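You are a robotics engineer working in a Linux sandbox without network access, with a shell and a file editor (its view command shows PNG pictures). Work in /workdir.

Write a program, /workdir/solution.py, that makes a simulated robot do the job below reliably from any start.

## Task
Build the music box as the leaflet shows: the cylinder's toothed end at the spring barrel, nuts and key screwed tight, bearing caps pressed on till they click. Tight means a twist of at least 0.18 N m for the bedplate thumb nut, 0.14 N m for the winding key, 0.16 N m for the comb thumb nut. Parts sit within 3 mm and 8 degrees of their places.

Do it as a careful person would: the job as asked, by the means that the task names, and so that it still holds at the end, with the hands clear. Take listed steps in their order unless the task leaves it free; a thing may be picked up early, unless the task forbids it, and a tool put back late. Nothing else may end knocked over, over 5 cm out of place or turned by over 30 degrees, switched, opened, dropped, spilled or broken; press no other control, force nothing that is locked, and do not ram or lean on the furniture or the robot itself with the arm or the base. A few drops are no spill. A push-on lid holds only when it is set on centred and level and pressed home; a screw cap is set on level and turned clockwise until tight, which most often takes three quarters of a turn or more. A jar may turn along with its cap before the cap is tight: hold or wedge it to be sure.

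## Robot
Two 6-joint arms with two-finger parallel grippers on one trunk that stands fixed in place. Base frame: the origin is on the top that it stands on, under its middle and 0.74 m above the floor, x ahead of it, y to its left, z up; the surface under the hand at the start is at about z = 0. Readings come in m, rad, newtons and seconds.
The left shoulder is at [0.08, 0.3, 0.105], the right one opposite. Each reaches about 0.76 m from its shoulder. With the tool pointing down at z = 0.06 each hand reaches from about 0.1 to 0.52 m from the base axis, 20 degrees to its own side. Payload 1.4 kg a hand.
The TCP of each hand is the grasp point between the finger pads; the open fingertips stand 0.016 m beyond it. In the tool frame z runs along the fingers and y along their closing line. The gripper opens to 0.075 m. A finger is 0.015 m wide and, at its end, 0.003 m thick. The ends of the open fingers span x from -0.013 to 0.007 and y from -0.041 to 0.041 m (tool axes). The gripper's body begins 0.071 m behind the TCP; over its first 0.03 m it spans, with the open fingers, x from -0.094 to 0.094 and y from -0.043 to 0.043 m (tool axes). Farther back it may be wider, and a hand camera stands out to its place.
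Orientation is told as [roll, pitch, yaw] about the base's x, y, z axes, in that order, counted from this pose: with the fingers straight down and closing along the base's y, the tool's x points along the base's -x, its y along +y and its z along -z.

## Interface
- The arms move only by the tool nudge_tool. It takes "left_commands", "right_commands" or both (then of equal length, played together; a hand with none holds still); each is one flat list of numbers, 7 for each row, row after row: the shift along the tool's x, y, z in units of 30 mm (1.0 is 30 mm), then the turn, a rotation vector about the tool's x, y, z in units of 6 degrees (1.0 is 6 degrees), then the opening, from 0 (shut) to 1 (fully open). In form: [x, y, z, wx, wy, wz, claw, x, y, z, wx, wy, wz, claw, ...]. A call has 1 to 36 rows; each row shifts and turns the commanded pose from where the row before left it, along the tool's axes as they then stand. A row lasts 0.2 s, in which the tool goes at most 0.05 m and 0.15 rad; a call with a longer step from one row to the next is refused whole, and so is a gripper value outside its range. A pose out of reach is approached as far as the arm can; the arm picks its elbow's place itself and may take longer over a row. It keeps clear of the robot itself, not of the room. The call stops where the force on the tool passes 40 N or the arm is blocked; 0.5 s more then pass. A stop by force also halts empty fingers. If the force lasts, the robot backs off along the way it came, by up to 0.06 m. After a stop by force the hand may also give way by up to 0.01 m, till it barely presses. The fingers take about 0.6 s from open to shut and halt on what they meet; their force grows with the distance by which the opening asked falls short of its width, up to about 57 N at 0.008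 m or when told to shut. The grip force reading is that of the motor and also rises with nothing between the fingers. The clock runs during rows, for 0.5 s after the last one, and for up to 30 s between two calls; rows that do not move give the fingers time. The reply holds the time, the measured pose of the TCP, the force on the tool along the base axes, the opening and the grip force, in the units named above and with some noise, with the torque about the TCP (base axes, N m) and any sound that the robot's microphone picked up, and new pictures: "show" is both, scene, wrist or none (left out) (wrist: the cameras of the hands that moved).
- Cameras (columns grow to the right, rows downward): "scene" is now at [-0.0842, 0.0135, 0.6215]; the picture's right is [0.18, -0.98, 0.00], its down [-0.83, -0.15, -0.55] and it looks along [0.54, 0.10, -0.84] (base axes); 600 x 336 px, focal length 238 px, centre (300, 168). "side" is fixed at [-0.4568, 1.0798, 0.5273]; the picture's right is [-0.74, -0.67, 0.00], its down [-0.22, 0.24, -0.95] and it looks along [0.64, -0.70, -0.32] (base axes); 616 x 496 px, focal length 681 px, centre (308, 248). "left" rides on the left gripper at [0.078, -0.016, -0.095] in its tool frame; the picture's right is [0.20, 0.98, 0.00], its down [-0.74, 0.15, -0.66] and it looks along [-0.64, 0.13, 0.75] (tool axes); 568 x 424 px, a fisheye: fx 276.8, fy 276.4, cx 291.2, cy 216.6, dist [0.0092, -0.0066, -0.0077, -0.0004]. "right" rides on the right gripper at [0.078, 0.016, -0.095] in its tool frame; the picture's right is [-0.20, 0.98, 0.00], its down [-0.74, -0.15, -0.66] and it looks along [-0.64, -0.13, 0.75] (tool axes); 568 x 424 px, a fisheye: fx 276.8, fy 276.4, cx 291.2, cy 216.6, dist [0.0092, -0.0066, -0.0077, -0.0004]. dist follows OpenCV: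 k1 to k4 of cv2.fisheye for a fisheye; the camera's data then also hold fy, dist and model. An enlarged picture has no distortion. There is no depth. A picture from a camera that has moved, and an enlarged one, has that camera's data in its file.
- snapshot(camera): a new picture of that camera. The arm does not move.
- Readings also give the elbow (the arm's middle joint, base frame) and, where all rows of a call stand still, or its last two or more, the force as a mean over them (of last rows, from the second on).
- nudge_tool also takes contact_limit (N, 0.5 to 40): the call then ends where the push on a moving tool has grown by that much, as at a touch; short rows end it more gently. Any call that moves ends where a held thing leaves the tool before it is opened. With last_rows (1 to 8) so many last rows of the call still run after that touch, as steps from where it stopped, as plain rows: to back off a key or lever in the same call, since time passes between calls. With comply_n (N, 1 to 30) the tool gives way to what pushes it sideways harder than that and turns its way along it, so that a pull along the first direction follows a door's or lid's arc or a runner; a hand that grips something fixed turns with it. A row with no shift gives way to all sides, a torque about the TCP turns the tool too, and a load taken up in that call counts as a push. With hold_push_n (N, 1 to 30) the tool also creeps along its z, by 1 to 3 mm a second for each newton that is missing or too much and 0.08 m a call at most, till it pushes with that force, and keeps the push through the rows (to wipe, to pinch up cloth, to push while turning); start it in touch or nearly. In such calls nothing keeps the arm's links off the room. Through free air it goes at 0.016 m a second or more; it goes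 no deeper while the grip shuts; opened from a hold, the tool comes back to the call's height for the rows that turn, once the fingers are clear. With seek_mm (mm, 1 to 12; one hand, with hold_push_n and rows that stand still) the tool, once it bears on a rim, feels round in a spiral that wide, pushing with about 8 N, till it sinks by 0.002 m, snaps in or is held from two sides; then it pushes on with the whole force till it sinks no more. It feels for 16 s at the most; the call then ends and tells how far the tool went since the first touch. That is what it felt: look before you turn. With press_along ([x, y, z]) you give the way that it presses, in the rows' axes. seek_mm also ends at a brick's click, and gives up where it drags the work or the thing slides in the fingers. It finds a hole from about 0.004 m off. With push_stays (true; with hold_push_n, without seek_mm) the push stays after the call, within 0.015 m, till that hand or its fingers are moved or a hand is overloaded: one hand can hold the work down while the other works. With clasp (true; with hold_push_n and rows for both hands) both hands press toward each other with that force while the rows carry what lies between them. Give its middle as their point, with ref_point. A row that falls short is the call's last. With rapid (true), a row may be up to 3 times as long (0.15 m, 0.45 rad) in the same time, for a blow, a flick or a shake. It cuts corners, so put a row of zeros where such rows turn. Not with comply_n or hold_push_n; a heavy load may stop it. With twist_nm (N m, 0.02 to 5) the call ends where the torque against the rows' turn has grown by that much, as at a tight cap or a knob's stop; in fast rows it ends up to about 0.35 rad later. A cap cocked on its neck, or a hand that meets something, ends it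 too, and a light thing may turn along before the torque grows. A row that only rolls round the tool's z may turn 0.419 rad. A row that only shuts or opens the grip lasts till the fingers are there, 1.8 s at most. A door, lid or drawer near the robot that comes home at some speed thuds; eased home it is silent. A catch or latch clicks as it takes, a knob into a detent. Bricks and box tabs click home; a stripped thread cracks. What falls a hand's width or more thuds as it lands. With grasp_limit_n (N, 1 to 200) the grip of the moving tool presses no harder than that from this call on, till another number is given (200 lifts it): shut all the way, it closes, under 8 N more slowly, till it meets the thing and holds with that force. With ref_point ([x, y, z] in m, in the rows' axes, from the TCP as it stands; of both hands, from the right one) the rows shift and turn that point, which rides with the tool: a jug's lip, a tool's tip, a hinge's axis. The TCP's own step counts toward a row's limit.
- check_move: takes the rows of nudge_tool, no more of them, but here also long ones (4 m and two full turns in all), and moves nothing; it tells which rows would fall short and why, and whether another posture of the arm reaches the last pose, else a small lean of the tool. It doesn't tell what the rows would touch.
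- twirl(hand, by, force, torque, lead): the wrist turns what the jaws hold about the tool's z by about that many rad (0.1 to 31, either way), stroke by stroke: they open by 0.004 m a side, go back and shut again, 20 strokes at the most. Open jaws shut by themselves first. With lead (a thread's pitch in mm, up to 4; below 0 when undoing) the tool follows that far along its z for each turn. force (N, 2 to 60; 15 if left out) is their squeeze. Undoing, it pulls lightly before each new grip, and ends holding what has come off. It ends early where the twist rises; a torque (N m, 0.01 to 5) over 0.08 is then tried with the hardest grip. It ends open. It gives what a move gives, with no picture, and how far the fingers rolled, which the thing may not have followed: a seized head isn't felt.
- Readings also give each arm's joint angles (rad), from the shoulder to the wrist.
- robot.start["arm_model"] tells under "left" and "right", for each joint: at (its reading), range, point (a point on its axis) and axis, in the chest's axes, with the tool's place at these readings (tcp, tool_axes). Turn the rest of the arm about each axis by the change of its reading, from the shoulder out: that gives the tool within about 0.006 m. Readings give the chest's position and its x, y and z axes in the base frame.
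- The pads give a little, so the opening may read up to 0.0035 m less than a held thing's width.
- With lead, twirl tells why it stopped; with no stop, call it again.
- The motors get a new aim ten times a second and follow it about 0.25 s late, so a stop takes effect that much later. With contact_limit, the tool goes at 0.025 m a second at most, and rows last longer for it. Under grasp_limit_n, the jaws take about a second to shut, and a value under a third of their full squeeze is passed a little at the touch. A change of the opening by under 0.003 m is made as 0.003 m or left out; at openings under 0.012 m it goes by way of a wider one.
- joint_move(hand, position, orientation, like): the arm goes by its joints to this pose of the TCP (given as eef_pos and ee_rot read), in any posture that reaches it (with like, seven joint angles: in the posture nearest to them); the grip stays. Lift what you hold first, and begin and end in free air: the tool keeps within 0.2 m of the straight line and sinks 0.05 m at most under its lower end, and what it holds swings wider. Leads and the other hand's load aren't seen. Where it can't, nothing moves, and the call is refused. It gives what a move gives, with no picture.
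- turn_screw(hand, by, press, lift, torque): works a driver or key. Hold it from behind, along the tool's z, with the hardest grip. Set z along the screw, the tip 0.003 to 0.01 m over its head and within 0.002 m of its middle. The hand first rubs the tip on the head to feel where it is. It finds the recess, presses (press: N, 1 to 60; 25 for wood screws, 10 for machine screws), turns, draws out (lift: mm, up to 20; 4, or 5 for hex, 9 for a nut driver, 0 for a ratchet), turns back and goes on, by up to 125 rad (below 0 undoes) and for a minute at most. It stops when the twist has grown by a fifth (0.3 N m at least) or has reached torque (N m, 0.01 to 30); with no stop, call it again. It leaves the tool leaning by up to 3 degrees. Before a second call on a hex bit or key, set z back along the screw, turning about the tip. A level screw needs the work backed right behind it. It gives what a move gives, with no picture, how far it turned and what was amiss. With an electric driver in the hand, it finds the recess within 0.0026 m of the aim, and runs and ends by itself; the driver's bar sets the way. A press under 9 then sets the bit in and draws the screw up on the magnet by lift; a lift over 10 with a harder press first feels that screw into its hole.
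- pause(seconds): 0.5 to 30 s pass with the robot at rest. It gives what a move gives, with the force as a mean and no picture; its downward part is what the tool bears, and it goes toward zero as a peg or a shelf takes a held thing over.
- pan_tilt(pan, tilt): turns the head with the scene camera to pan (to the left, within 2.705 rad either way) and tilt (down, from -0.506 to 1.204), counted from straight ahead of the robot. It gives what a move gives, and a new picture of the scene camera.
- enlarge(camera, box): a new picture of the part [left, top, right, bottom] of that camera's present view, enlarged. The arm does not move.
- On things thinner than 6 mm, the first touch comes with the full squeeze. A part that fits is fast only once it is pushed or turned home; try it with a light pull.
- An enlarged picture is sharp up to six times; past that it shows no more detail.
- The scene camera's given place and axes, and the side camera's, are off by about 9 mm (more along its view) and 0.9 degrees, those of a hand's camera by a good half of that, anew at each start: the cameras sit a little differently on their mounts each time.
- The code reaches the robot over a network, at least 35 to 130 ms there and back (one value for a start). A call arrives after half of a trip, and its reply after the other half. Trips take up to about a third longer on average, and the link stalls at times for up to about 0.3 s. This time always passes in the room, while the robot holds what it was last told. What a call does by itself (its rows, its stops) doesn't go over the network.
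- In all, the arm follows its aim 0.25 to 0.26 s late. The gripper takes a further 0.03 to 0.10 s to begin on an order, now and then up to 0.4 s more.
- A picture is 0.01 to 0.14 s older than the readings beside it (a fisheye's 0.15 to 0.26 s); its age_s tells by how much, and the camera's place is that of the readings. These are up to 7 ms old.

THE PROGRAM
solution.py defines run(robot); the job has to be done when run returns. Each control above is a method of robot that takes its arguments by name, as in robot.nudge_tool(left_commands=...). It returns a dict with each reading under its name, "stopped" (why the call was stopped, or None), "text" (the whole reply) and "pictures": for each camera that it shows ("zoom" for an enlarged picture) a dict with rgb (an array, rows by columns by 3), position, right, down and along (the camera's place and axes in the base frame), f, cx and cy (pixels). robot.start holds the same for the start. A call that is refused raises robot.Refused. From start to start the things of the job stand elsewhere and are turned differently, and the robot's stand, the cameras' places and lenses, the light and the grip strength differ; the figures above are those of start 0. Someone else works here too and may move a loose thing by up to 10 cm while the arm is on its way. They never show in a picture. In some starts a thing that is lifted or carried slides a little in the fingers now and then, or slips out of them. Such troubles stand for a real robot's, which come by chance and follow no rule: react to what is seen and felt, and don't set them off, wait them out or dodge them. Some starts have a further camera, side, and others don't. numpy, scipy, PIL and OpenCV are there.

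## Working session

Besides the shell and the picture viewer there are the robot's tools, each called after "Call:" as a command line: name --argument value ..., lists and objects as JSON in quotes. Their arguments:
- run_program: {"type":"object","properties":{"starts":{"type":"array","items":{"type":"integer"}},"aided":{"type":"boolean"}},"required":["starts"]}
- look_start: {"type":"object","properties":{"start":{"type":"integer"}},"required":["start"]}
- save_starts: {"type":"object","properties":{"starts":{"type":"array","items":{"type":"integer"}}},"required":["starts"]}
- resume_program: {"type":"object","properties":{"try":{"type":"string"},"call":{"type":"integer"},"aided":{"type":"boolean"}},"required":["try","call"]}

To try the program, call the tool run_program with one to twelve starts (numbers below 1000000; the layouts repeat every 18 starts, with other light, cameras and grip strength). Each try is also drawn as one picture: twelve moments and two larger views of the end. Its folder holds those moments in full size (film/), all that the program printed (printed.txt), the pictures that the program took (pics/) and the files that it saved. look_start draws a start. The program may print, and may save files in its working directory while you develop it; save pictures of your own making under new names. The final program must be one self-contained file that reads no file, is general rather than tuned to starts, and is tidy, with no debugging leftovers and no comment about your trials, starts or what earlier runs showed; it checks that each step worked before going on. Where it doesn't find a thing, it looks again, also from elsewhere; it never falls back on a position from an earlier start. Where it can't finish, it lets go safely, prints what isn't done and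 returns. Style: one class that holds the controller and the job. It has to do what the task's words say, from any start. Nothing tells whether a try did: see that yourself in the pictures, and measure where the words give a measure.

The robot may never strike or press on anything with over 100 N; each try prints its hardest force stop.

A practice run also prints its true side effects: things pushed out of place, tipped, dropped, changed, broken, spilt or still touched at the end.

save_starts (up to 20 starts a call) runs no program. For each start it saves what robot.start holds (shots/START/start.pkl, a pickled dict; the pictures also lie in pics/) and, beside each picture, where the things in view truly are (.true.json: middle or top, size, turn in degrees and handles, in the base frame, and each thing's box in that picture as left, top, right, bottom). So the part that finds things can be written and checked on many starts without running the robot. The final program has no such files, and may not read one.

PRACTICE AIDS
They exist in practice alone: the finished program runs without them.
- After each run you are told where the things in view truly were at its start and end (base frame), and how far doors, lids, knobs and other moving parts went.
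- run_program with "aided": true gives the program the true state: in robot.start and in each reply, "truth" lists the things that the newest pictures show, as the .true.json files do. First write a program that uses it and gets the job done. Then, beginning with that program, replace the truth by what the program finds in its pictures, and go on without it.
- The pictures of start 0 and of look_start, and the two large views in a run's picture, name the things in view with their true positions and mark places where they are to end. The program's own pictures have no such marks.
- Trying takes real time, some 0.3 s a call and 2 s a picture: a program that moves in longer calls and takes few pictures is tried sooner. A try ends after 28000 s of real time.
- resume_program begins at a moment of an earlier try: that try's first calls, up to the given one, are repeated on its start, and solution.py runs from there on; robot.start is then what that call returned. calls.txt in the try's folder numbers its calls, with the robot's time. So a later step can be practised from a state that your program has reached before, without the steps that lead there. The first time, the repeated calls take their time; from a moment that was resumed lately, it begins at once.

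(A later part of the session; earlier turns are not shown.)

```bash
cd /workdir; cat src/60_see.py
```

```text
    # ------------------------------------------------------------------------------------------------ seeing

    def zoom(self, eye, point, grain=0.0002):
        """An enlarged view around a point of the room, with about grain metres to a pixel there."""
        view, seen = eye.view, apply(inv(self.camera(eye)), point)
        half = view.size / 2 if eye is self.head else np.full(2, view.size[0] / 2)
        half = half / np.clip(np.linalg.norm(seen) / grain / view.focus[0], 1.6, 6)
        middle = np.clip(project(view, seen), half, view.size - half)
        reply = self.call('enlarge', camera=eye.name, box=[float(v) for v in (*(middle - half), *(middle + half))])
        return make_view(reply['pictures']['zoom'])

    def blur(self, eye, thing):
        """How far a thing may be from where a camera expects it."""
        H = self.expect(eye, thing)[1][:3]
        return np.sqrt(np.trace(H @ self.doubt @ H.T))

    def cover(self, eye, thing):
        """The solids that may hide a thing from a camera, in that camera's frame."""
        back = inv(self.camera(eye))
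        pieces = [placed(other.model, back @ self.place_of(other)) for other in self.things
                  if other is not thing and other.state != 'lost' and (other is not self.base or thing.state == 'loose')
                  and np.linalg.norm(self.place_of(other)[:3, 3] - self.place_of(thing)[:3, 3])
                  < other.model.radius + thing.model.radius + 0.05]
        return join(*pieces).solids + self.robot_solids(eye)

    def robot_solids(self, eye):
        """The robot's hands and links, in a camera's frame. A hand's own fingers also spoil the edges in front of them."""
        back, solids = inv(self.camera(eye)), []
        for arm in self.arms.values():
            hand = placed(hand_model(round(self.width(arm) / MM)), back @ self.tool(arm)).solids
            joints = apply(back, forward(arm.name, arm.q)[1]) / MM
            links = [hull(np.vstack([a + LINK, b + LINK])).solids[0] for a, b in zip(joints[:3], joints[1:4])]
            if arm is eye:
                fingers = [apply(inv(self.mount(arm)), piece * MM) / MM for piece in hand_corners(self.width(arm) / MM)[:4]]
                hand, links = [hull(np.vstack([piece, 0.8 * piece])).solids[0] for piece in fingers] + hand[4:-1], links[:2]
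            solids += hand + links
        return solids

    def search_fit(self, piece, view, seen, doubt, cover):
        """Fits a shape whose outline may lie many pixels from where it is expected."""
        reach = 3 * pixel_doubt(visible_edges(piece, seen, view, cover), doubt)[1].max(initial=0)
        best = fit_pose(piece, [view], seen, doubt, cover, reaches=(7, 4, 3, 2))
        if reach < 7 or best.share > 0.85:
            return best
        twists = np.random.default_rng(0).multivariate_normal(np.zeros(6), doubt, min(int(reach), 24))
        slid = [slide_search(piece, nudged(seen, twist), view, min(reach, 40), cover) for twist in [np.zeros(6), *twists]]
        for _, start in sorted(slid, key=lambda pair: -pair[0])[:10]:
            fit = fit_pose(piece, [view], seen, doubt, cover, start, (8, 6, 4, 3, 2))
            best = max(best, fit, key=lambda fit: fit.share - 0.01 * fit.surprise ** 2)
            if best.share > 0.85:
                break
        return best

    def measure(self, eye, thing, close=None, least=0.5):
        """Fits a thing (None: the fingers) in the camera's last picture, and in the enlarged one if that is given,
        and learns from it. False if it is not there."""
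        seen, H = self.expect(eye, thing)
        piece = finger_edges(self.width(eye) / MM) if thing is None else thing.model
        cover = () if thing is None else self.cover(eye, thing)
        size = 0.04 if thing is None else thing.model.radius
        noise = spread([0.00015] * 3, [0.001 + 0.0002 / size] * 3)
        noise[:3, :3] += np.outer(*[inv(seen)[:3, 3] * (0.001 + 0.00005 / size)] * 2)
        doubt = H @ self.doubt @ H.T + noise
        fit = self.search_fit(piece, close if eye is self.head else eye.view, seen, doubt, cover)
        if close is not None:
            fit = fit_pose(piece, [eye.view, close], seen, doubt, cover, fit.pose, (9, 6, 4, 3, 2))
        if fit.share < least * (thing.plain if thing else 1) or fit.count < 20 or fit.surprise > 7:
            return False
        self.learn(eye, thing, fit, noise)
        return True

    def colours(self, eye, view):
        """The view's colours as they differ from the table's."""
        if view.tones is None:
            tones = np.log(cv2.GaussianBlur(np.asarray(view.rgb, np.float32), (0, 0), 0.7) + 4)
            view.tones = np.dstack([tones[..., 0] - tones[..., 1], tones[..., 2] - tones[..., 1], tones[..., 1]])
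        if eye.name not in self.table_colour:
            points = apply(inv(self.camera(eye)), TABLE[40:130:2, 60:340:2].reshape(-1, 3))
            tones = pick_colours(view.tones, project(view, points[in_picture(view, points)]))
            self.table_colour[eye.name] = np.median(tones[np.argsort(tones @ [1, 0.3, 0])[:len(tones) // 3]], axis=0)
        return view.tones - np.float32(self.table_colour[eye.name])

    def likeness(self, eye, view, colour, ground='table'):
        """How likely each pixel is to have a colour, where the usual one is that of the ground."""
        if (colour, ground) not in view.likeness:
            own, bare = (np.exp(-0.5 * np.square((self.colours(eye, view) - middle) / sigma).sum(-1))
                         for middle, sigma in np.float32([COLOURS[colour], COLOURS[ground]]))
            view.likeness[colour, ground] = own / (own + (0.03 if colour == ground else 2 * bare + 0.01))
        return view.likeness[colour, ground]

    def overlap(self, eye, view, thing, seen, cover, ground='table'):
        """How well a thing's silhouette at seen agrees with the patch of its colour, and how much of it is bare ground.
        Steel has the colour of much else, so on the table it also has to stand alone."""
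        model, centre = thing.model, inv(seen)[:3, 3]
        pixels = project(view, apply(seen, model.points))
        margin = 0.2 * np.ptp(pixels, axis=0).min()
        grid = np.stack(np.meshgrid(*np.linspace(pixels.min(0) - margin, pixels.max(0) + margin, 44).T), -1).reshape(-1, 2)
        sights = rays(view, grid) * (np.linalg.norm(centre) + model.radius)
        inside = hidden(model.solids, apply(inv(seen), sights), centre, 0)
        shown = in_picture(view, sights, 1) & ~hidden(cover, unit(sights) * np.linalg.norm(centre), np.zeros(3), 0)
        own, bare = (pick_colours(self.likeness(eye, view, colour, ground), grid) * shown for colour in (thing.colour, ground))
        spill = own[~inside].sum() * (4 if 'bell' in thing.kind else 1)
        agreement = own[inside].sum() / ((inside & shown).sum() + spill + 0.3 * (inside & ~shown).sum() + 1)
        if 'steel' in thing.colour and ground == 'table':
            agreement *= min(1, bare[~inside].sum() / (0.87 * (shown & ~inside).sum() + 1)) ** 2
        return agreement, bare[inside].sum() / max(1, inside.sum())

    def wrong_way(self, eye, view, thing, seen):
        """Whether a cylinder shows its black disc at the other end; its outline is nearly the same both ways."""
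        if thing.kind != 'cylinder':
            return False
        points = np.vstack([spin(0, np.arange(16) * np.pi / 8) @ [side * x, radius, 0]
                            for side in (1, -1) for x, radius in ((0.0565, 0.013), (0.053, 0.02), (0.0495, 0.017))])
        shown = ~hidden(thing.model.solids, points, inv(seen)[:3, 3], 0) & in_picture(view, apply(seen, points))
        blue = pick_colours(self.colours(eye, view), project(view, apply(seen, points)))[:, 1]
        return (shown * np.sign(points[:, 0])) @ np.clip(blue + 0.1, -0.3, 0.3) < 0

    def try_spot(self, eye, view, thing, spot, rest, floor):
        """The best fit of a thing that lies on a floor at about spot, with its quality."""
        back, model, fold = inv(self.camera(eye)), thing.model, folds(thing, rest)
        middle = apply(rest, model.middle) * [1, 1, 0]
        grain = np.linalg.norm(apply(back, spot)) / view.focus[0]
        blur = float(np.clip(round(max(0.0015, 0.02 * model.radius) / grain), 1, 4))
        count = int(2 * np.pi * model.radius / (3 * blur * grain * fold)) + 1
        starts = [back @ pose(turn(Z * yaw), [*spot[:2], floor.height]) @ shifted(rest, -middle)
                  for yaw in np.arange(count) * 2 * np.pi / fold / count]
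        cover = [s for s in self.known_solids(eye, [thing]) if hidden([s], apply(back, spot)[None], np.zeros(3), model.radius)[0]]
        slid = [slide_search(model, M, view, min(0.008 + 0.4 * model.radius, 0.05) / grain, cover, blur) for M in starts]
        starts = [start for _, start in sorted(slid, key=lambda s: -s[0])[:3]]
        if fold == 1:
            starts.append(slide_search(model, starts[0] @ reversal(thing, rest), view, 0.03 / grain, cover, blur)[1])
        places = [(self.laid_down(eye, thing, start, floor), floor.rough) for start in starts]
        for M, _ in places[:len(places) * thing.fallen]:
            propped = self.propped(eye, thing, M)
            if np.abs(gap(M, propped)).max() > 0.003:
                places.append((self.camera(eye) @ slide_search(model, back @ propped, view, 0.015 / grain, cover, blur)[1], ROUGH))
        axes, fits = adjoint(pose(rest[:3, :3].T)), []
        for M, rough in places:
            doubt = axes @ spread(0.005, 0.005, 0.003 + 0.02 * rough, [0.03 + rough] * 2, 0.15) @ axes.T + spread([0] * 5, thing.wobble)
            reaches = (5 * int(blur) + 4,) * 2 * bool(rough) + (3 * int(blur) + 2, 4, 3, 2)
            fits.append(self.rate(eye, view, thing, fit_pose(model, [view], back @ M, doubt, cover, reaches=reaches), cover, floor, rough))
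        return max(fits, key=lambda fit: fit.merit)

    def rate(self, eye, view, thing, fit, cover, floor, rough):
        """Gives a fit its quality, which tells whether the thing is there, and its merit, which tells how it lies."""
        fit.floor, fit.rough = floor, rough
        fit.quality = fit.share * self.overlap(eye, view, thing, fit.pose, cover, floor.colour)[0] * (fit.count > 15)
        fit.quality *= 0.5 if self.wrong_way(eye, view, thing, fit.pose) else 1 / thing.plain if (self.camera(eye) @ fit.pose)[2, 2] > 0.5 else 1
        fit.merit = fit.quality * (np.sqrt(fit.count * fit.share) if thing.fallen else 1)
        return fit

    def propped(self, eye, thing, M):
        """The pose in which a thing that is seen at about M would lie on the other things, on the same line of sight."""
        origin, middle = self.camera(eye)[:3, 3], apply(M, thing.model.middle)
        offsets = apply(M, thing.model.points) - middle
        solids = join(*[placed(piece.model, piece.place) for piece in self.world([thing])[2:]]).solids
        for _ in range(3):
            heights = (tops(solids, middle + offsets) - offsets[:, 2] - SLOPES @ offsets.T).max(1)
            middle = origin + (middle - origin) * (heights.min() - origin[2]) / (middle - origin)[2]
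        return pose(turn(np.cross(SLOPES[heights.argmin()], Z)) @ M[:3, :3], middle) @ pose(p=-thing.model.middle)

    def laid_down(self, eye, thing, seen, floor):
        """The pose in which a thing rests on a floor on the line of sight through seen."""
        C = self.camera(eye)
        M, sight = resting(thing, C @ seen, floor.height), C[:3, :3] @ seen[:3, 3]
        return pose(M[:3, :3], C[:3, 3] + sight * (M[2, 3] - C[2, 3]) / sight[2])

    def floors(self, things):
        """The faces on which things may lie, each with the cells that it covers: the table and, for what has fallen,
        the tops of the box. rough tells how far a thing may be tipped there."""
        floors = [Record(height=0.0, colour='table', rough=0.0, cells=self.table_top() > 0)]
        for host in (self.base, self.bedplate):
            if any(thing.fallen for thing in things) and host.state == ('loose' if host is self.base else 'fitted'):
                M, slab = self.place_of(host), host.model.solids[0]
                top = M[2, 3] + slab[2, 3]
                cells = clearance([slab], apply(inv(M), TABLE + Z * (top - 0.002))) < 0.001
                floors[-1].cells &= ~cells
                floors.append(Record(height=top, colour=host.colour, rough=ROUGH, cells=cells))
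        return floors

    def known_solids(self, eye, without=()):
        """The robot and all that has been found, in a camera's frame."""
        back = inv(self.camera(eye))
        return join(*[placed(piece.model, back @ piece.place) for piece in self.world(without)]).solids + self.robot_solids(eye)

    def peaks(self, eye, view, floor, values, size, least):
        """The places over a floor, best first, at which a view has a patch of high values that nothing known accounts for."""
        cells = TABLE + (floor.height + 0.011) * Z
        seen = apply(inv(self.camera(eye)), cells)
        amount = np.float32(pick_colours(values, project(view, seen)) * in_picture(view, seen, 2))
        if floor.height:
            amount *= cv2.dilate(floor.cells.astype(np.uint8), np.ones((5, 5)))
        some, margin = amount > 0.1, 0.003 if floor.height else 0.012 if eye is self.head else 0.005
        amount[some] *= ~hidden(self.known_solids(eye), seen[some], np.zeros(3), margin)
        middle, around = (cv2.GaussianBlur(amount, (0, 0), share * size / CELL) for share in (0.3, 1.2))
        amount = (middle - 1.4 * around) * floor.cells
        best = (amount == cv2.dilate(amount, np.ones((7, 7)))) & (amount > least)
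        return cells[best][np.argsort(-amount[best])]

    def table_top(self):
        """Which cells lie in reach, and well within the outline of all the bare table that has been seen."""
        bare = cv2.morphologyEx((self.table_map > 0.6).astype(np.uint8), cv2.MORPH_OPEN, np.ones((9, 9)))
        if bare.any():
            bare = cv2.erode(cv2.fillConvexPoly(bare, cv2.convexHull(cv2.findNonZero(bare)), 1), np.ones((5, 5)))
        return bare * (np.min([np.linalg.norm(TABLE - arm_foot(hand), axis=-1) for hand in SIDE], axis=0) < 0.7)

    def sighting(self, eye, view, thing, floor, near=None):
        """The best fit of a thing where a view shows its colour: at the likeliest places, or at the one by near."""
        size = np.prod(np.ptp(thing.model.points, axis=0)) ** (1 / 3)
        spots = self.peaks(eye, view, floor, self.likeness(eye, view, thing.colour, floor.colour), size, 0.06)
        spots = spots[:3] if near is None else spots[np.linalg.norm(spots - near, axis=1) < thing.model.radius + 0.005][:1]
        fits = [self.try_spot(eye, view, thing, spot, rest, floor) for spot in spots for rest in rests_of(thing)]
        return max(fits, key=lambda fit: fit.merit, default=Record(quality=0.0))

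    def note_found(self, eye, thing, fit):
        M = self.camera(eye) @ fit.pose if fit.rough else self.laid_down(eye, thing, fit.pose, fit.floor)
        self.put(thing, M, 0.03, 0.2, level=(0.0003 + 0.04 * fit.rough, 0.003 + fit.rough))
        self.learn(eye, thing, fit, spread([0.001] * 3, [0.01 + 0.001 / thing.model.radius] * 3))

    def in_sight(self, eye, thing):
        """Whether a camera's last picture should show a thing well."""
        seen = apply(inv(self.camera(eye)), self.middle(thing)[None])
        cover = self.robot_solids(eye) if thing is self.base else self.known_solids(eye, [thing])
        return (in_picture(eye.view, seen, 25)[0] and (eye is self.head or np.linalg.norm(seen) < 0.45)
                and not hidden(cover, seen, np.zeros(3), 0.01)[0])

    def recheck(self, eye):
        """Measures the loose things whose place a camera knows only roughly, and gives up those that have gone."""
        for thing in self.things:
            if thing.state == 'loose' and self.in_sight(eye, thing):
                rough = self.blur(eye, thing) > 0.007 or thing is self.base and eye is self.head
                if not (rough and self.measure(eye, thing, self.zoom(eye, self.middle(thing), 0.0005), 0.6)):
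                    if self.overlap(eye, eye.view, thing, self.expect(eye, thing)[0], self.robot_solids(eye))[1] > 0.75:
                        thing.state = 'lost'

    def fit_leaflet(self):
        """Finds where the leaflet stands behind the base."""
        base, cover = self.expect(self.head, self.base)[0], self.robot_solids(self.head)
        for x in range(-180, 181, 40):
            fit = self.search_fit(LEAFLET_SHEET, self.head.view, base @ at(x, 165, -6), spread(0.015, 0.02, 0.004, 0.015, 0.01, 0.04), cover)
            if fit.share > self.leaflet.share and fit.count > 70:
                self.leaflet = Record(pose=inv(base) @ fit.pose, share=fit.share)

    def scan(self, eye):
        """Looks for the lost things in a camera's last picture."""
        seen, bare = apply(inv(self.camera(eye)), TABLE), self.likeness(eye, eye.view, 'table')
        self.table_map = np.maximum(self.table_map, pick_colours(bare, project(eye.view, seen)) * in_picture(eye.view, seen))
        self.recheck(eye)
        for thing in (self.base, self.bedplate):
            if thing.state == 'lost':
                fit = max([self.sighting(eye, eye.view, thing, floor) for floor in self.floors([thing])], key=lambda fit: fit.quality)
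                if fit.quality > GOOD_FIT:
                    self.note_found(eye, thing, fit)
        if self.base.state != 'lost':
            if eye is self.head and self.leaflet.share < 0.8:
                self.fit_leaflet()
            for floor in self.floors(self.lost()):
                lost = [thing for thing in self.lost() if thing is not self.bedplate and (thing.fallen or not floor.height)]
                if lost:
                    self.sort_out(eye, lost, floor)

    def sort_out(self, eye, lost, floor):
        """Enlarges whatever is not accounted for on a floor, and matches it with the lost things."""
        found, odd = [], 1 - self.likeness(eye, eye.view, 'table')
        if floor.height:
            odd = np.max([self.likeness(eye, eye.view, thing.colour, floor.colour) for thing in lost], axis=0)
        for blob in self.peaks(eye, eye.view, floor, odd, 0.022, 0.08 if floor.height else 0.18)[:40]:
            if not any(clearance(solids, blob) < 0.012 for solids, _ in found):
                close = self.zoom(eye, blob, 0.0005)
                fits = {(thing.kind, thing.tipped): thing for thing in lost}
                fits = {key: self.sighting(eye, close, thing, floor, blob) for key, thing in fits.items()}
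                fits = [fits[thing.kind, thing.tipped] for thing in lost]
                fit, thing = max(zip(fits, lost), key=lambda pair: pair[0].quality)
                if fit.quality > GOOD_FIT:
                    found.append((placed(thing.model, self.camera(eye) @ fit.pose).solids, fits))
        qualities = np.reshape([fit.quality for _, fits in found for fit in fits], (-1, len(lost)))
        for row, column in zip(*linear_sum_assignment(qualities ** 2, True)):
            if qualities[row, column] > max(GOOD_FIT, 0.85 * qualities[row].max()):
                self.note_found(eye, lost[column], found[row][1][column])

    def lost(self):
        return [thing for thing in self.things if thing.state == 'lost']

    def look_round(self, point, distances, margin=0.03):
        """Takes pictures of a point from three sides with the nearer hand, and gives its arm each time."""
        arm = min(self.arms.values(), key=lambda arm: np.linalg.norm(point - arm_foot(arm.name)))
        self.clear_way(arm)
        arm.opening = 1.0
        options = self.viewpoints(arm, point, distances, margin=margin)
        for roll in (0, 1.0, -1.0)[:len(options)]:
            if self.travel(arm, min(options, key=lambda option: abs(option[1][5] - roll) + abs(option[1][4]))[0], look=True):
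                yield arm

    def looks(self):
        """Takes one picture of the table after another, each from somewhere else, and gives the camera each time."""
        for pans, swings, twists in (((0.55, -0.45), (1.3, 0.6, -0.1), (0,)), ((0.9, 0.05, -0.8), (1.7, 0.9, 0.2, -0.7), (0,)),
                                     ((0.3,), (1.3, 0.6, -0.1, -0.8), (1.5, -1.5))):
            for arm in self.arms.values():
                self.park(arm)
            for pan in pans:
                self.call('pan_tilt', pan=pan, tilt=0.95)
                yield self.head
            for thing in self.lost():
                if thing.fallen and thing.home is not None:
                    yield from self.look_round(self.middle(thing if len(pans) == 2 else self.base) * [1, 1, 0.3], (0.24, 0.3))
            for arm in self.arms.values():
                self.clear_way(arm)
                for twist, swing in itertools.product(twists, np.multiply(swings, SIDE[arm.name])):
                    arm.opening = 1.0
                    if self.travel(arm, tool_pose(arm_foot(arm.name) + 0.28 * heading(swing) + 0.15 * Z, swing + twist, 0.3), True):
                        yield arm

    def find(self, things):
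        """Looks round until none of the things is lost. False if some are not found."""
        looks = self.looks()
        while any(thing.state == 'lost' for thing in things):
            eye = next(looks, None)
            if eye is None:
                return False
            self.scan(eye)
        return True

    def viewpoints(self, arm, point, distances, leans=(-0.3, 0.0, 0.3, 0.55), margin=0.03, rise=0.3):
        """Reachable tool poses, with their joint readings, from which the hand's camera sees point above its fingers."""
        toward = np.arctan2(*(point - arm_foot(arm.name))[1::-1])
        poses = []
        for yaw, lean, far in itertools.product(toward + np.linspace(-1.8, 1.8, 13), leans, distances):
            G = tool_pose(np.zeros(3), yaw, lean)
            poses.append(shifted(G, point - apply(G @ self.mount(arm), unit(np.array([0, -rise, 1])) * far)))
        poses, world = np.array(poses), self.world()
        joints = self.joints_for(arm, poses)
        return [(G, q) for G, q in zip(poses, joints)
                if G[2, 3] > 0.1 and comfort(arm.name, q) > 0.08 and self.clearances(arm, G, world).min() > margin]

    def calibrate(self, arm):
        """Looks at the largest thing in reach from several sides, until the arm's errors are known."""
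        self.clear_way(arm)
        arm.opening = 1.0
        for thing in sorted([thing for thing in self.things if thing.state == 'loose'], key=lambda thing: -thing.model.radius):
            middle = self.middle(thing) * [1, 1, 0.6]
            options = self.viewpoints(arm, middle, (0.26, 0.32, 0.4), margin=0.045)
            if len(options) > 8:
                break
        for roll, pitch in ((0, 0.3), (-1.3, 0), (1.3, 0), (0, -0.3), (0.7, 0.55), (-0.7, 0.55)):
            def cost(option):
                G, q = option
                return abs(q[5] - roll) + abs(q[1:4].sum() - np.pi + pitch) + 8 * np.linalg.norm(G[:3, 3] - middle)
            if options and self.travel(arm, options.pop(int(np.argmin([cost(option) for option in options])))[0], look=True):
                self.measure(arm, None, self.zoom(arm, apply(self.tool(arm), [0, 0, -0.01])) if roll == 0 else None, 0.7)
                if self.measure(arm, thing, None if thing is self.base else self.zoom(arm, middle, 0.0005), 0.72):
                    self.scan(arm)
```

```bash
cd /workdir; cat src/70_plan.py; sed -n 1,200p src/80_act.py
```

```text
    # ------------------------------------------------------------------------------------------------ planning

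    def first(self, kind):
        return next(thing for thing in self.things if thing.kind == kind)

    def seats(self, step, thing):
        """All the poses in which a thing would sit right, in its host's frame."""
        return step.seat @ (yaws(24) if step.free else thing.likes)

    def at_rest(self, thing):
        """Where a thing lies, leaving out how far it is tipped, unless it has fallen and is propped up."""
        M = self.place_of(thing)
        level = pose(resting(thing, M)[:3, :3], M[:3, 3])
        return M if thing.fallen and np.linalg.norm(gap(level, M)) > 0.1 else level

    def effort(self, grasps, places, moves, least, slew=0.0):
        """How awkward it is to hold a thing at places, by grasp and by arm; infinite where it cannot be done. The hand
        also has to make each of the moves from there, for which it is taken to have at least the room least."""
        grasps = np.array(grasps)
        heights = np.einsum('...j,gjk->...gk', places[..., 2, :], grasps)
        usable = heights[..., 2] < -0.5
        usable[usable] = (heights[usable][:, :3] @ HAND_HULL.T).min(-1) + heights[usable][:, 3] > -0.0008
        *where, which = np.nonzero(usable)
        G, out = slewed(places[tuple(where)] @ grasps[which], slew), np.full((*usable.shape, 2), np.inf)
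        for number, arm in enumerate(self.arms.values()):
            q = self.joints_for(arm, G)
            fine = joint_room(q) > 0
            held, q, cost = G[fine], q[fine], np.full(len(G), np.inf)
            room = np.min([comfort(arm.name, q), *[comfort(arm.name, self.joints_for(arm, move(held))).clip(least) for move in moves]], axis=0)
            cost[fine] = np.where(room > 0.015, 0.1 / room.clip(0.015) + 0.5 * q[:, 4] ** 2 + 6 * (1 + held[:, 2, 2]), np.inf)
            for _, M in [failure for failure in self.failures if failure[0] is arm]:
                cost += 3 * np.exp(-np.square((G - M)[:, :3] / [0.4, 0.4, 0.4, 0.03]).sum((1, 2)))
            out[usable, number] = cost
        return out.reshape(*usable.shape[:-1], -1)

    def crowding(self, thing, grip, place, given, slew=0.0):
        """A cost that grows as the open hand comes near other things, with the thing held at place; and as the
        thing itself does, unless that place is given."""
        G, world, hand = slewed(place @ grip.pose, slew), self.world([thing]), open_hand(grip)
        room = min(distance(hand, G, piece.model, piece.place) for piece in world)
        if not given:
            room = min(room, *[distance(thing.model, place, piece.model, piece.place) + 0.004 for piece in world])
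        if room < 0.0002 or slew and distance(hand, G, thing.model, place) < 0.001:
            return np.inf
        return max(0, 0.005 / room - 0.5) + max(0, 3 - 100 * distance(hand, G, FIXTURES, at()))

    def picking(self, grasps, places, slew=0.0):
        return self.effort(grasps, places, [lambda G: G @ at(z=-35), lambda G: shifted(G, 0.012 * Z)], 0.02, slew)

    def seating(self, step, grasps, seats):
        steep = np.einsum('sj,gj->sg', seats[:, 2], np.array(grasps)[:, :, 2]) > -0.83
        return 1.5 * self.effort(grasps, seats, [lambda G: shifted(G, Z * (step.depth + 0.01))], -1) + 2 * steep.repeat(2, 1)

    def best_seat(self, arm, step, width):
        """Which of its seats suits the held thing best, as it lies in the fingers; None if none will do."""
        grip = Record(pose=inv(self.in_hand(arm)), width=width)
        seats = self.place_of(self.first(step.host)) @ self.seats(step, arm.held)
        costs = self.seating(step, [grip.pose], seats)[:, list(self.arms).index(arm.name)]
        costs = [cost + self.crowding(arm.held, grip, seat, True) if np.isfinite(cost) else cost for cost, seat in zip(costs, seats)]
        return int(np.argmin(costs)) if np.isfinite(min(costs)) else None

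    def free_places(self, thing):
        """Poses in which a thing could be set down for a while."""
        bare = (cv2.medianBlur(self.table_map.astype(np.float32), 5) > 0.5) & (TABLE[..., 0] > 0.06)
        bare = cv2.distanceTransform(bare.astype(np.uint8), cv2.DIST_L2, 3)
        spots, room = TABLE[::6, ::6].reshape(-1, 3), bare[::6, ::6].ravel() * CELL
        for piece in self.world([thing]):
            room = np.minimum(room, clearance(piece.model.solids, apply(inv(piece.place), spots + 0.008 * Z)))
        out = np.array([np.linalg.norm(spots - arm_foot(hand), axis=1) for hand in SIDE])
        good = (room > 0.6 * thing.model.radius + 0.02) & (out.min(0) > 0.18) & (out.min(0) < 0.46)
        order = np.argsort(-(np.minimum(room, 0.07) + 0.05 * (out.max(0) < 0.5) - 0.1 * np.abs(out.min(0) - 0.33))[good])
        ways = [way for rest in [*rests_of(thing), *thing.perches * thing.tipped] for way in yaws(1 if folds(thing, rest) > 8 else 12) @ rest]
        return [pose(p=spot) @ way for spot in spots[good][order[:90]] for way in ways]

    def plan(self, step, thing, relays=()):
        """The cheapest way from where a thing lies to its seat, as a cost and a list of carries. It may be set down
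        at the relays, to be taken up in another way or by the other hand. A light thing may be taken askew, as the
        closing fingers turn it square."""
        seats = self.place_of(self.first(step.host)) @ self.seats(step, thing)
        here, below = self.at_rest(thing), resting(thing, self.place_of(thing))
        lying = np.array([here if np.abs(here - below).max() > 0.005 else below, *relays])[:, None] @ thing.likes
        present = [thing.host.grip, Record(pose=inv(self.in_hand(thing.host)))] if thing.state == 'held' else []
        present = [Record(pose=grip.pose, width=present[0].width, final=False) for grip in present]
        options = present + thing.grips + thing.rings * thing.tipped
        holds, grasps = [(grip, arm) for grip in options for arm in self.arms.values()], [grip.pose for grip in options]
        slews = [0] if thing.weight or not relays else [0, *np.outer([1, -1], [0.2, 0.3, 0.4, 0.47, 0.55]).flat]
        places = [np.vstack([lying[0]] * len(slews)), *lying[1:], seats]
        costs = [np.vstack([self.picking(grasps, lying[0], slew) + 15 * abs(slew) for slew in slews]), *self.picking(grasps, lying)[1:],
                 self.seating(step, grasps, seats) + [0 if grip.final else np.inf for grip, _ in holds]]
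        slews = np.repeat(slews, len(thing.likes))
        for cost, place in zip(costs, lying[:, 0, :3, 3]):
            cost += (1 + thing.weight) * (np.linalg.norm(place - lying[0, 0, :3, 3]) + np.linalg.norm(place - seats[0, :3, 3]))
        if present:
            costs[0][:] = np.inf
            costs[0][0, list(SIDE).index(thing.host.name):4:2] = CARRY, 0
        least, checked = np.array([cost.min(0) for cost in costs]), {(0, 0, hold) for hold in range(2 * len(present))}
        while True:
            ahead, choices = least[-1], []
            for _ in range(3 if relays else 0):
                onward = least[:-1] + CARRY + ahead
                via = np.vstack([least[:-1] + onward.min(1).clip(None, NO_WAY)[:, None], least[-1]])
                via[0] = np.inf
                ahead, choices = via.min(0), [(via.argmin(0), onward.argmin(1)), *choices]
            total = least[0] + CARRY + ahead
            if not np.isfinite(total.min()):
                return np.inf, []
            hold, start, visits = total.argmin(), 0, []
            for ends, next_holds in [*choices, (np.full(len(holds), len(lying)), None)]:
                visits += [(place, costs[place][:, hold].argmin(), hold) for place in (start, ends[hold])]
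                if ends[hold] == len(lying):
                    break
                start, hold = ends[hold], next_holds[ends[hold]]
            if checked.issuperset(visits):
                return total.min(), [Record(grip=holds[hold][0], arm=holds[hold][1], like=thing.likes[like % len(thing.likes)],
                                            slew=slews[like], goal=places[end][variant], last=end == len(lying))
                                     for (_, like, hold), (end, variant, _) in zip(visits[::2], visits[1::2])]
            for place, like, hold in set(visits) - checked:
                costs[place][like, hold] += self.crowding(thing, holds[hold][0], places[place][like], place in (0, len(lying)),
                                                          slews[like] if place == 0 else 0)
                least[place] = costs[place].min(0)
                checked.add((place, like, hold))

    def choose(self, step):
        """The loose thing to use for a step, and its carries. One that lies on the box comes first."""
        things = [thing for thing in self.things if thing.kind == step.kind and thing.state == 'loose']
        things = [thing for thing in things if self.middle(thing)[2] > 0.03] or things
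        plans = [(*self.plan(step, thing), thing) for thing in things]
        if min(plan[0] for plan in plans) > 10:
            plans = [(*self.plan(step, thing, self.free_places(thing)), thing) for thing in things]
        cost, carries, thing = min(plans, key=lambda plan: plan[0])
        return thing, carries if cost < NO_WAY else []

    # ------------------------------------------------------------------------------------------------ handling

    def middle(self, thing):
        return apply(self.place_of(thing), thing.model.middle)

    def study(self, arm, thing):
        """Measures a loose thing in the picture that was just taken, and enlarged. If it is not as expected, it is
        looked for afresh in that picture, along with what it may have been mistaken for."""
        if thing.fallen and self.lies_otherwise(arm, thing):
            return False
        close = self.zoom(arm, self.middle(thing), max(0.00014, thing.model.radius / 260))
        if self.measure(arm, thing, close, 0.55):
            if not self.wrong_way(arm, close, thing, self.expect(arm, thing)[0]):
                return True
            M = self.place_of(thing)
            self.put(thing, M @ reversal(thing, M), 0.005, 0.05)
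            return False
        for other in self.things[1:]:
            if other.state == 'loose' and (np.linalg.norm(self.middle(other) - self.middle(thing)) < 0.04
                                           or 'bell' in other.kind and 'bell' in thing.kind and not thing.fallen):
                other.state = 'lost'
        self.scan(arm)
        return False

    def lies_otherwise(self, arm, thing):
        """Tries every way in which a thing can rest. True if it is seen to lie in another one than was thought."""
        spot, (seen, H) = self.middle(thing), self.expect(arm, thing)
        close, cover = self.zoom(arm, spot, max(0.00025, thing.model.radius / 150)), self.cover(arm, thing)
        floor = [floor for floor in self.floors([thing]) if floor.height < max(spot[2], 0.001)][-1]
        thought = self.search_fit(thing.model, close, seen, H @ self.doubt @ H.T + spread([0.001] * 3, [0.02] * 3), cover)
        self.rate(arm, close, thing, thought, cover, floor, 0)
        best = max([self.try_spot(arm, close, thing, spot, rest, floor) for rest in thing.rests], key=lambda fit: fit.merit)
        turned_by = np.linalg.norm((thought.pose @ thing.likes - best.pose)[:, :3, :3], axis=(1, 2)).min() / np.sqrt(2)
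        if best.quality > GOOD_FIT and best.merit > (1.06 if turned_by > 0.3 else 1.3) * thought.merit:
            self.note_found(arm, thing, best)
            return True
        return False

    def clear_way(self, arm):
        for other in self.arms.values():
            if other is not arm:
                self.park(other)

    def grasp(self, thing, carry):
        return slewed(self.at_rest(thing) @ carry.like @ carry.grip.pose, carry.slew)

    def take(self, thing, carry):
        """Picks a thing up. False if the plan has to be made again."""
        arm, grip = carry.arm, carry.grip
        self.clear_way(arm)
        arm.opening = min(1.0, (grip.width + CLEAR) / FULL_OPENING)
        goal = self.grasp(thing, carry)
        far = [back for back in (75, 55) if comfort(arm.name, self.joints_for(arm, self.within_reach(arm, goal @ at(z=-back)))) > 0.01]
        for back in far[:1] + [32]:
            if not (self.travel(arm, self.within_reach(arm, goal @ at(z=-back)), look=True) and self.study(arm, thing)):
                return self.failed(arm, goal)
            goal = self.grasp(thing, carry)
            if comfort(arm.name, self.joints_for(arm, goal)) < 0:
                return self.failed(arm, goal)
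        hover, before = self.hover(arm, goal), self.within_reach(arm, goal @ at(z=-28))
        if not (self.settle(arm, before, within=(0.003, 0.003, 0.005, 0.04, 0.04, 0.04), tries=2) < 4
                and self.drive(arm, self.line_to(arm, hover), 0.5)
                and self.settle(arm, hover, 0.013 * Z, (0.0012, 0.0012, 0.002, 0.02, 0.02, 0.03), tries=3) < 4):
            self.let_go(arm, grip.width)
            return self.failed(arm, goal)
        for attempt in range(3):
            over = (self.tool(arm) - goal)[2, 3]
            if attempt and -0.002 < over < 0.004:
                break
            self.dip(arm, over, attempt > 0)
        lift = 0.02 if self.place_of(thing)[2, 3] < 0.025 else 0.045
        before = self.tool(arm)
        self.grip(arm, 0)
        width = self.width(arm) + 0.0015
        square = abs(width - grip.width) < 0.004
        if not (square or carry.slew and width > 0.007):
            self.let_go(arm, grip.width)
            return self.failed(arm, goal)
        self.hold(arm, thing, inv(before) @ self.place_of(thing), Record(pose=carry.like @ grip.pose, width=max(width, grip.width)))
        self.drive(arm, self.line_to(arm, self.within_reach(arm, shifted(self.tool(arm), lift * Z))), 0.4, look=True, free=False)
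        return self.see_held(arm) and square

    def failed(self, arm, G):
        """Remembers a pose of the tool that did not work, so that later plans avoid it."""
        self.failures.append((arm, G))
        return False

    def hold(self, arm, thing, in_hand, grip):
        """Notes that the fingers have centred and squared a thing between them."""
        miss = gap(np.eye(4), in_hand @ grip.pose) * [1, 0, 1, 0, 1, 0]
        thing.host, thing.state, arm.held, arm.grip = arm, 'held', thing, grip
        thing.home = inv(self.mount(arm)) @ nudged(np.eye(4), miss) @ inv(grip.pose)
        self.error(thing.name)[:] = 0
        self.loosen(arm, 1.0)

    def loosen(self, arm, factor):
        """Allows for the held thing to lie differently in the fingers."""
        thing, frame = arm.held, adjoint(arm.grip.pose @ at(z=10))
        thing.home = nudged(thing.home, self.error(thing.name))
        self.believe(thing.name, frame @ spread(0.0015 * factor, 0.0004, 0.0015 * factor, 0.015, 0.025 * factor, 0.015) @ frame.T
                     + spread([0] * 5, thing.wobble))

    def see_held(self, arm, close=None):
        """Measures the held thing in the fingers. False if it does not show; if they have closed, it is lost."""
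        thing = arm.held
        if self.width(arm) < 0.005:
            self.put(thing, self.place_of(thing), 0.03, 0.3)
            upset(thing)
            arm.held = None
            return False
        close = close or self.zoom(arm, self.middle(thing), max(0.00012, thing.model.radius / 260))
        for factor in (2, 5, 1):
            if self.measure(arm, thing, close):
                return True
            self.loosen(arm, factor)
        return False

    def let_go(self, arm, width, back=0.03):
        """Opens the fingers and draws them off."""
        arm.held = None
        self.grip(arm, width + CLEAR)
        self.drive(arm, self.line_to(arm, self.within_reach(arm, self.tool(arm) @ at(z=-back / MM))), 0.5, look=True, free=False)

    def seat_pose(self, step, variant):
        return self.place_of(self.first(step.host)) @ self.seats(step, step.thing)[variant]

    def see_box(self, arm, step, close):
        """Measures what a step's part is fitted to. If none of it is as expected, the base may have been shifted."""
        hosts = [self.base] + [thing for thing in (self.bedplate, self.first('governor'))
                               if thing.state == 'fitted' and thing is not step.thing and thing.kind in ('bedplate', step.host)]
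        for shift in (0.003, 0.008, None):
            if any([self.measure(arm, host, close, 0.4) for host in hosts]):
                return True
            if shift:
                self.unsettle(self.base.name, spread(shift, shift, 0, 0, 0, 6 * shift))
        self.box_astray = True
        return False

    def find_box(self):
        """Looks for the box with the head, after it was not seen in its place. The leaflet stays where it stood."""
        leaflet = self.place_of(self.base) @ self.leaflet.pose
        self.unsettle(self.base.name, spread(0.025, 0.025, 0, 0, 0, 0.2))
        self.box_astray = not any(self.measure(eye, self.base, eye.view, 0.55)
                                  and self.measure(eye, self.base, self.zoom(eye, self.middle(self.base), 0.0005), 0.55)
                                  for eye in itertools.islice(self.looks(), 5))
        self.leaflet.pose = inv(self.place_of(self.base)) @ leaflet

    def sight(self, arm, step, variant):
        """Measures the held thing and its host in one picture."""
        close = self.zoom(arm, apply(self.seat_pose(step, variant), Z * step.depth), 0.00016)
        return self.see_box(arm, step, close) & self.see_held(arm, close)

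    def offset(self, arm, seat):
        """How far the held thing is from its seat, along and about the axes of the room."""
        M = self.place_of(arm.held)
        return np.r_[M[:3, 3] - seat[:3, 3], turn_vector(M[:3, :3] @ seat[:3, :3].T)]

    def shoulder_step(self, arm, depth):
        """The turn of the shoulder that sinks the TCP by depth."""
        G, points, _ = forward(arm.name, arm.q)
        return np.eye(6)[1] * depth / ((G[:3, 3] - points[1]) @ heading(arm.q[0]))

    def hover(self, arm, goal):
        """The pose just over goal from which the shoulder alone leads there; the other joints then stay as they are."""
        return self.tool(arm, self.joints_for(arm, goal) - self.shoulder_step(arm, 0.005))

    def dip(self, arm, depth, free=False):
        self.drive(arm, [arm.q + self.shoulder_step(arm, depth)], 0.3, free=free)

    def line_up(self, arm, step, variant, beyond):
        """Holds the part just over its seat, or beyond it as the camera looks, so that the shoulder alone will lower
        it into the mouth. False if that cannot be seen to be so."""
        size = arm.held.model.radius
        within = np.r_[0.0006, 0.0006, 0.0015, [min(0.025, 0.002 / size)] * 2, 0.0007 / size]
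        if len(arm.held.likes) > 8 and arm.held.kind != 'cylinder' or step.free:
            within[5] = 0.08
        for attempt in range(5):
            if not self.sight(arm, step, variant):
                return False
            inside, seat = self.in_hand(arm), self.seat_pose(step, variant)
            aside = beyond * unit((seat - self.camera(arm))[:3, 3] * [1, 1, 0])
            goal, before = self.hover(arm, shifted(seat, aside + Z * (step.depth - 0.001)) @ inv(inside)), arm.q
            miss = self.settle(arm, goal, inside[:3, 3], within)
            if miss > BLOCKED:
                return False
            if attempt and np.abs(arm.q - before).max() < 0.008 * attempt and miss < 1 + 0.3 * attempt:
                return True
            self.play(arm, [], look=True)
        return miss < 4

    def lower(self, arm, step, variant):
        """Lets the lined-up part down. True if it went as far as it should without force."""
        seat, mouth = self.seat_pose(step, variant), max(step.depth - 0.004, step.stop + 0.002)
        self.dip(arm, self.offset(arm, seat)[2] - max(step.stop - 0.001, step.depth - 0.007))
        if self.offset(arm, seat)[2] > mouth and all(self.bear(arm, arm.held.weight + force, seat) > mouth for force in (3, 6)):
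            return False
        if step.click:
            return True
        arm.push = 0
        goal = shifted(seat, self.offset(arm, seat)[:3] * [0.5, 0.5, 0] + Z * (step.stop - 0.002))
```

```bash
cd /workdir; sed -n 200,400p src/80_act.py
```

```text
        goal = shifted(seat, self.offset(arm, seat)[:3] * [0.5, 0.5, 0] + Z * (step.stop - 0.002))
        self.drive(arm, self.line_to(arm, goal @ inv(self.in_hand(arm))), 0.25, free=False)
        return any(self.bear(arm, arm.held.weight + force, seat) < step.stop + 0.002 for force in (3, 6, 9))

    def bear(self, arm, force, seat):
        """Presses the held part down with about force, and gives its height over the seat."""
        arm.push = force
        self.drive(arm, [arm.q], 0.15, free=False)
        return self.offset(arm, seat)[2]

    def press(self, arm, seat):
        """Presses a cap harder and harder until it clicks."""
        for force in (6, 10, 14, 18, 22, 26, 30, 35):
            if self.snapped or self.bear(arm, force, seat) > 0.0035 and force > 10:
                break
        return self.snapped

    def insert(self, step, carry):
        """Takes the held part to its seat and leaves it there. True if it is seen to sit right."""
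        arm, thing, variant = carry.arm, step.thing, self.best_seat(carry.arm, step, carry.grip.width)
        if variant is None:
            return self.failed(arm, carry.goal @ carry.grip.pose)
        goal = self.seat_pose(step, variant) @ inv(self.in_hand(arm))
        if not (self.travel(arm, shifted(goal, Z * (step.depth + 0.01)), look=True) and self.mate(arm, step, variant)):
            return self.failed(arm, goal)
        self.put(thing, shifted(self.seats(step, thing)[variant], Z * step.stop), 0.001, 0.03, self.first(step.host), (0.0015, 0.02))
        step.rise = step.stop
        self.let_go(arm, carry.grip.width)
        return self.sits(arm, step)

    def mate(self, arm, step, variant):
        """Lowers the held part onto its seat, aiming a little nearer or farther if it catches."""
        for beyond in np.array([0, 0, 1.2, -1.2, 2.4, -2.4]) * MM:
            if not self.line_up(arm, step, variant, beyond):
                break
            seat, self.snapped = self.seat_pose(step, variant), False
            down = self.lower(arm, step, variant) and (not step.click or self.press(arm, seat))
            if arm.push:
                self.bear(arm, step.thing.weight if down else 0, seat)
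            arm.push = 0
            if down:
                return True
            self.drive(arm, self.line_to(arm, shifted(seat, Z * (step.depth + 0.012)) @ inv(self.in_hand(arm))), 0.3, True, False)
        return False

    def sits(self, arm, step):
        """Whether the part is on its seat in the picture that was just taken; None if it does not show."""
        thing = step.thing
        close = self.zoom(arm, self.middle(thing), max(0.00016, thing.model.radius / 260))
        if not (self.see_box(arm, step, close) and self.measure(arm, thing, close, 0.4)):
            return None
        M = inv(self.place_of(thing.host)) @ self.place_of(thing)
        step.rise = M[2, 3] - step.seat[2, 3]
        swing = np.linalg.norm(M[:3, :3] - self.seats(step, thing)[:, :3, :3], axis=(1, 2)).min() / np.sqrt(2)
        askew = np.linalg.norm(M[:2, 2]) if len(self.seats(step, thing)) > 8 and thing.kind != 'cylinder' else swing
        return np.linalg.norm((M - step.seat)[:2, 3]) < 0.0025 and step.rise < step.stop + 0.002 and askew < 0.14

    def inspect(self, step):
        """Looks at a fitted part from other sides. If it does not sit right, it counts as loose or lost again."""
        thing, home, verdicts = step.thing, step.thing.home, []
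        for arm in self.look_round(self.middle(thing), (0.17, 0.22), 0.02):
            self.put(thing, home, 0.002, 0.1, thing.host, (0.005, 0.1))
            verdicts.append((self.sits(arm, step), self.place_of(thing)))
            if verdicts[-1][0]:
                return True
        seen = [place for verdict, place in verdicts if verdict is not None]
        self.put(thing, seen[-1] if seen else self.place_of(thing), 0.002, 0.05, level=(0.002, 0.05))
        upset(thing, 'loose' if seen else 'lost')
        return False

    def set_down(self, arm, step):
        """Puts the held thing on the table, where it can best be taken up again for a step."""
        thing = arm.held
        for _ in range(4):
            carries = self.plan(step, thing, self.free_places(thing))[1]
            if not carries:
                break
            goal = carries[0].goal @ carries[0].grip.pose
            there = self.travel(arm, shifted(goal, 0.014 * Z), look=True)
            if not (self.see_held(arm) or arm.held):
                return
            if there and self.settle(arm, shifted(goal, 0.008 * Z), within=(0.004, 0.004, 0.003, 0.02, 0.02, 0.06)) < 3:
                break
            self.failed(arm, goal)
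        self.land(arm)

    def land(self, arm):
        """Lowers the held thing until it rests on what is under it, and lets it go."""
        thing, world, G = arm.held, self.world(), self.tool(arm)
        while (room := self.clearances(arm, G, world).min()) > 0.0003:
            G = shifted(G, -room * Z)
        self.drive(arm, self.line_to(arm, shifted(G, -0.003 * Z)), 0.2, free=False)
        if thing.weight:
            self.bear(arm, thing.weight, G)
        arm.push = 0
        self.put(thing, resting(thing, self.place_of(thing)), 0.003, 0.08)
        self.let_go(arm, arm.grip.width)
        self.study(arm, thing)

    # ------------------------------------------------------------------------------------------------ screwing

    def turning_pose(self, thing, yaw, rise=0.0):
        """The tool on a nut or key, or by rise over it, leaning so that the wrist is over the thread."""
        return tool_pose(apply(self.place_of(thing), thing.grips[0].point) + rise * Z, yaw, TURNING_LEAN) @ at(z=-13)

    def arc(self, arm, thing):
        """The longest run of yaws, clockwise, through which a hand can turn a thing."""
        toward = np.arctan2(*(self.middle(thing) - arm_foot(arm.name))[1::-1])
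        options, world = toward + np.arange(2.0, -2.01, -0.1), self.world([thing])
        poses = np.array([self.turning_pose(thing, yaw) for yaw in options])
        low, high = (comfort(arm.name, self.joints_for(arm, shifted(poses, z * Z))) for z in (0, HEADROOM))
        good = (low > 0.06) & (high > 0.03)
        good[good] = [self.clearances(arm, G, world, thing.grips[0].width + 0.01).min() > 0.002 for G in poses[good]]
        runs = [list(run) for fine, run in itertools.groupby(range(len(good)), good.__getitem__) if fine]
        return options[max(runs, key=len, default=[])]

    def roll(self, arm, thing, yaws, pace, lift=False, **options):
        """Takes the tool round a thing through the yaws; with lift, it first rises clear of it."""
        poses = [self.turning_pose(thing, yaw, HEADROOM * lift) for yaw in yaws]
        if lift:
            self.drive(arm, self.line_to(arm, poses[0]), 0.7, free=False)
        route = self.joints_for(arm, np.array(poses))
        return self.drive(arm, route, pace, free=False, **options, **({'rapid': True} if pace > 1 else {}))

    def yaw_of(self, arm, near):
        G = self.tool(arm)
        return near + np.angle(complex(G[1, 1], -G[0, 1]) * np.exp(-1j * near))

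    def twist(self, arm):
        return self.reading[arm.name + '_torque'][2]

    def wings(self, thing, arc):
        """The yaw at which to grip next: the arc's first, or the first one in line with the wings of the key. Where
        the arc is short, that may lie a little before it; the closing fingers then turn the key the rest of the way."""
        if thing.kind != 'key':
            return arc[0]
        first = max(arc[0] + 0.15, arc[-1] + np.pi + 0.15)
        return first - (first - np.arctan2(*self.place_of(thing)[1::-1, 0])) % np.pi

    def screw(self, step):
        """Turns a nut or the key home, stroke by stroke. True once it has borne well over its torque on its seat."""
        thing, width = step.thing, step.thing.grips[0].width
        arm, arc = max([(arm, self.arc(arm, thing)) for arm in self.arms.values()], key=lambda pair: len(pair[1]))
        if len(arc) < 6:
            return False
        self.clear_way(arm)
        arm.opening, lift, yaw = (width + 0.014) / FULL_OPENING, thing.kind == 'key', None
        for stroke in range(int(70 / (0.1 * len(arc)))):
            look, start = lift or stroke % 3 == 0 or step.rise < 0.0015, min(self.wings(thing, arc), arc[0] + 0.1)
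            if stroke:
                self.roll(arm, thing, np.linspace(yaw, start, 30), 3, lift, look=look)
            elif not self.travel(arm, self.turning_pose(thing, start, HEADROOM), look=True):
                return False
            if look:
                self.put(thing, nudged(thing.home, self.error(thing.name)), 0.0004, 0.15, thing.host, (0.002, 0.01))
                if not self.sits(arm, step):
                    return False
            yaw, before = start, self.wings(thing, arc)
            start = min(before, arc[0] + 0.1)
            if abs(start - yaw) > 0.25:
                continue
            if lift or not stroke:
                self.settle(arm, self.turning_pose(thing, start, HEADROOM), within=(0.003, 0.003, 0.005, 0.05, 0.05, 0.1))
                self.drive(arm, self.line_to(arm, self.turning_pose(thing, start)), 0.7)
            there = self.settle(arm, self.turning_pose(thing, start), within=(0.003, 0.003, 0.002, 0.04, 0.04, 0.2), tries=3) < 3
            if there:
                self.grip(arm, 0)
            if not (there and self.width(arm) > width - 0.005):
                self.let_go(arm, width - 0.002)
                return self.failed(arm, self.turning_pose(thing, start))
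            start, near = self.yaw_of(arm, start), step.rise < 0.0012
            end = start - np.pi if lift and start - np.pi > arc[-1] else arc[-1]
            free = self.roll(arm, thing, np.linspace(start, end, 30)[1:], 0.8 if near else 3, twist_nm=0.25)
            tight = near and not free and self.tighten(arm, thing, self.yaw_of(arm, arc.mean()), arc[-1], step.torque + 0.2)
            yaw = self.yaw_of(arm, arc.mean())
            sunk = (before - yaw) / (2 * np.pi) * PITCH
            step.rise, thing.home = step.rise - sunk, nudged(thing.home, self.error(thing.name)) @ at(0, 0, -sunk / MM, yaw - before)
            self.error(thing.name)[:] = 0
            if tight:
                self.let_go(arm, width - 0.002)
                return True
            self.grip(arm, width + 0.014)
        return False

    def tighten(self, arm, thing, start, end, torque):
        """Turns on in small steps until the wrist has felt torque twice running."""
        felt = []
        for yaw in np.arange(start, end - 0.1, -0.06)[1:14]:
            self.roll(arm, thing, [yaw], 0.6)
            felt.append(self.twist(arm))
            if min(felt[-2:]) > torque and len(felt) > 1:
                self.roll(arm, thing, [self.yaw_of(arm, yaw) + 0.01], 0.6)
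                return True
        return False
```

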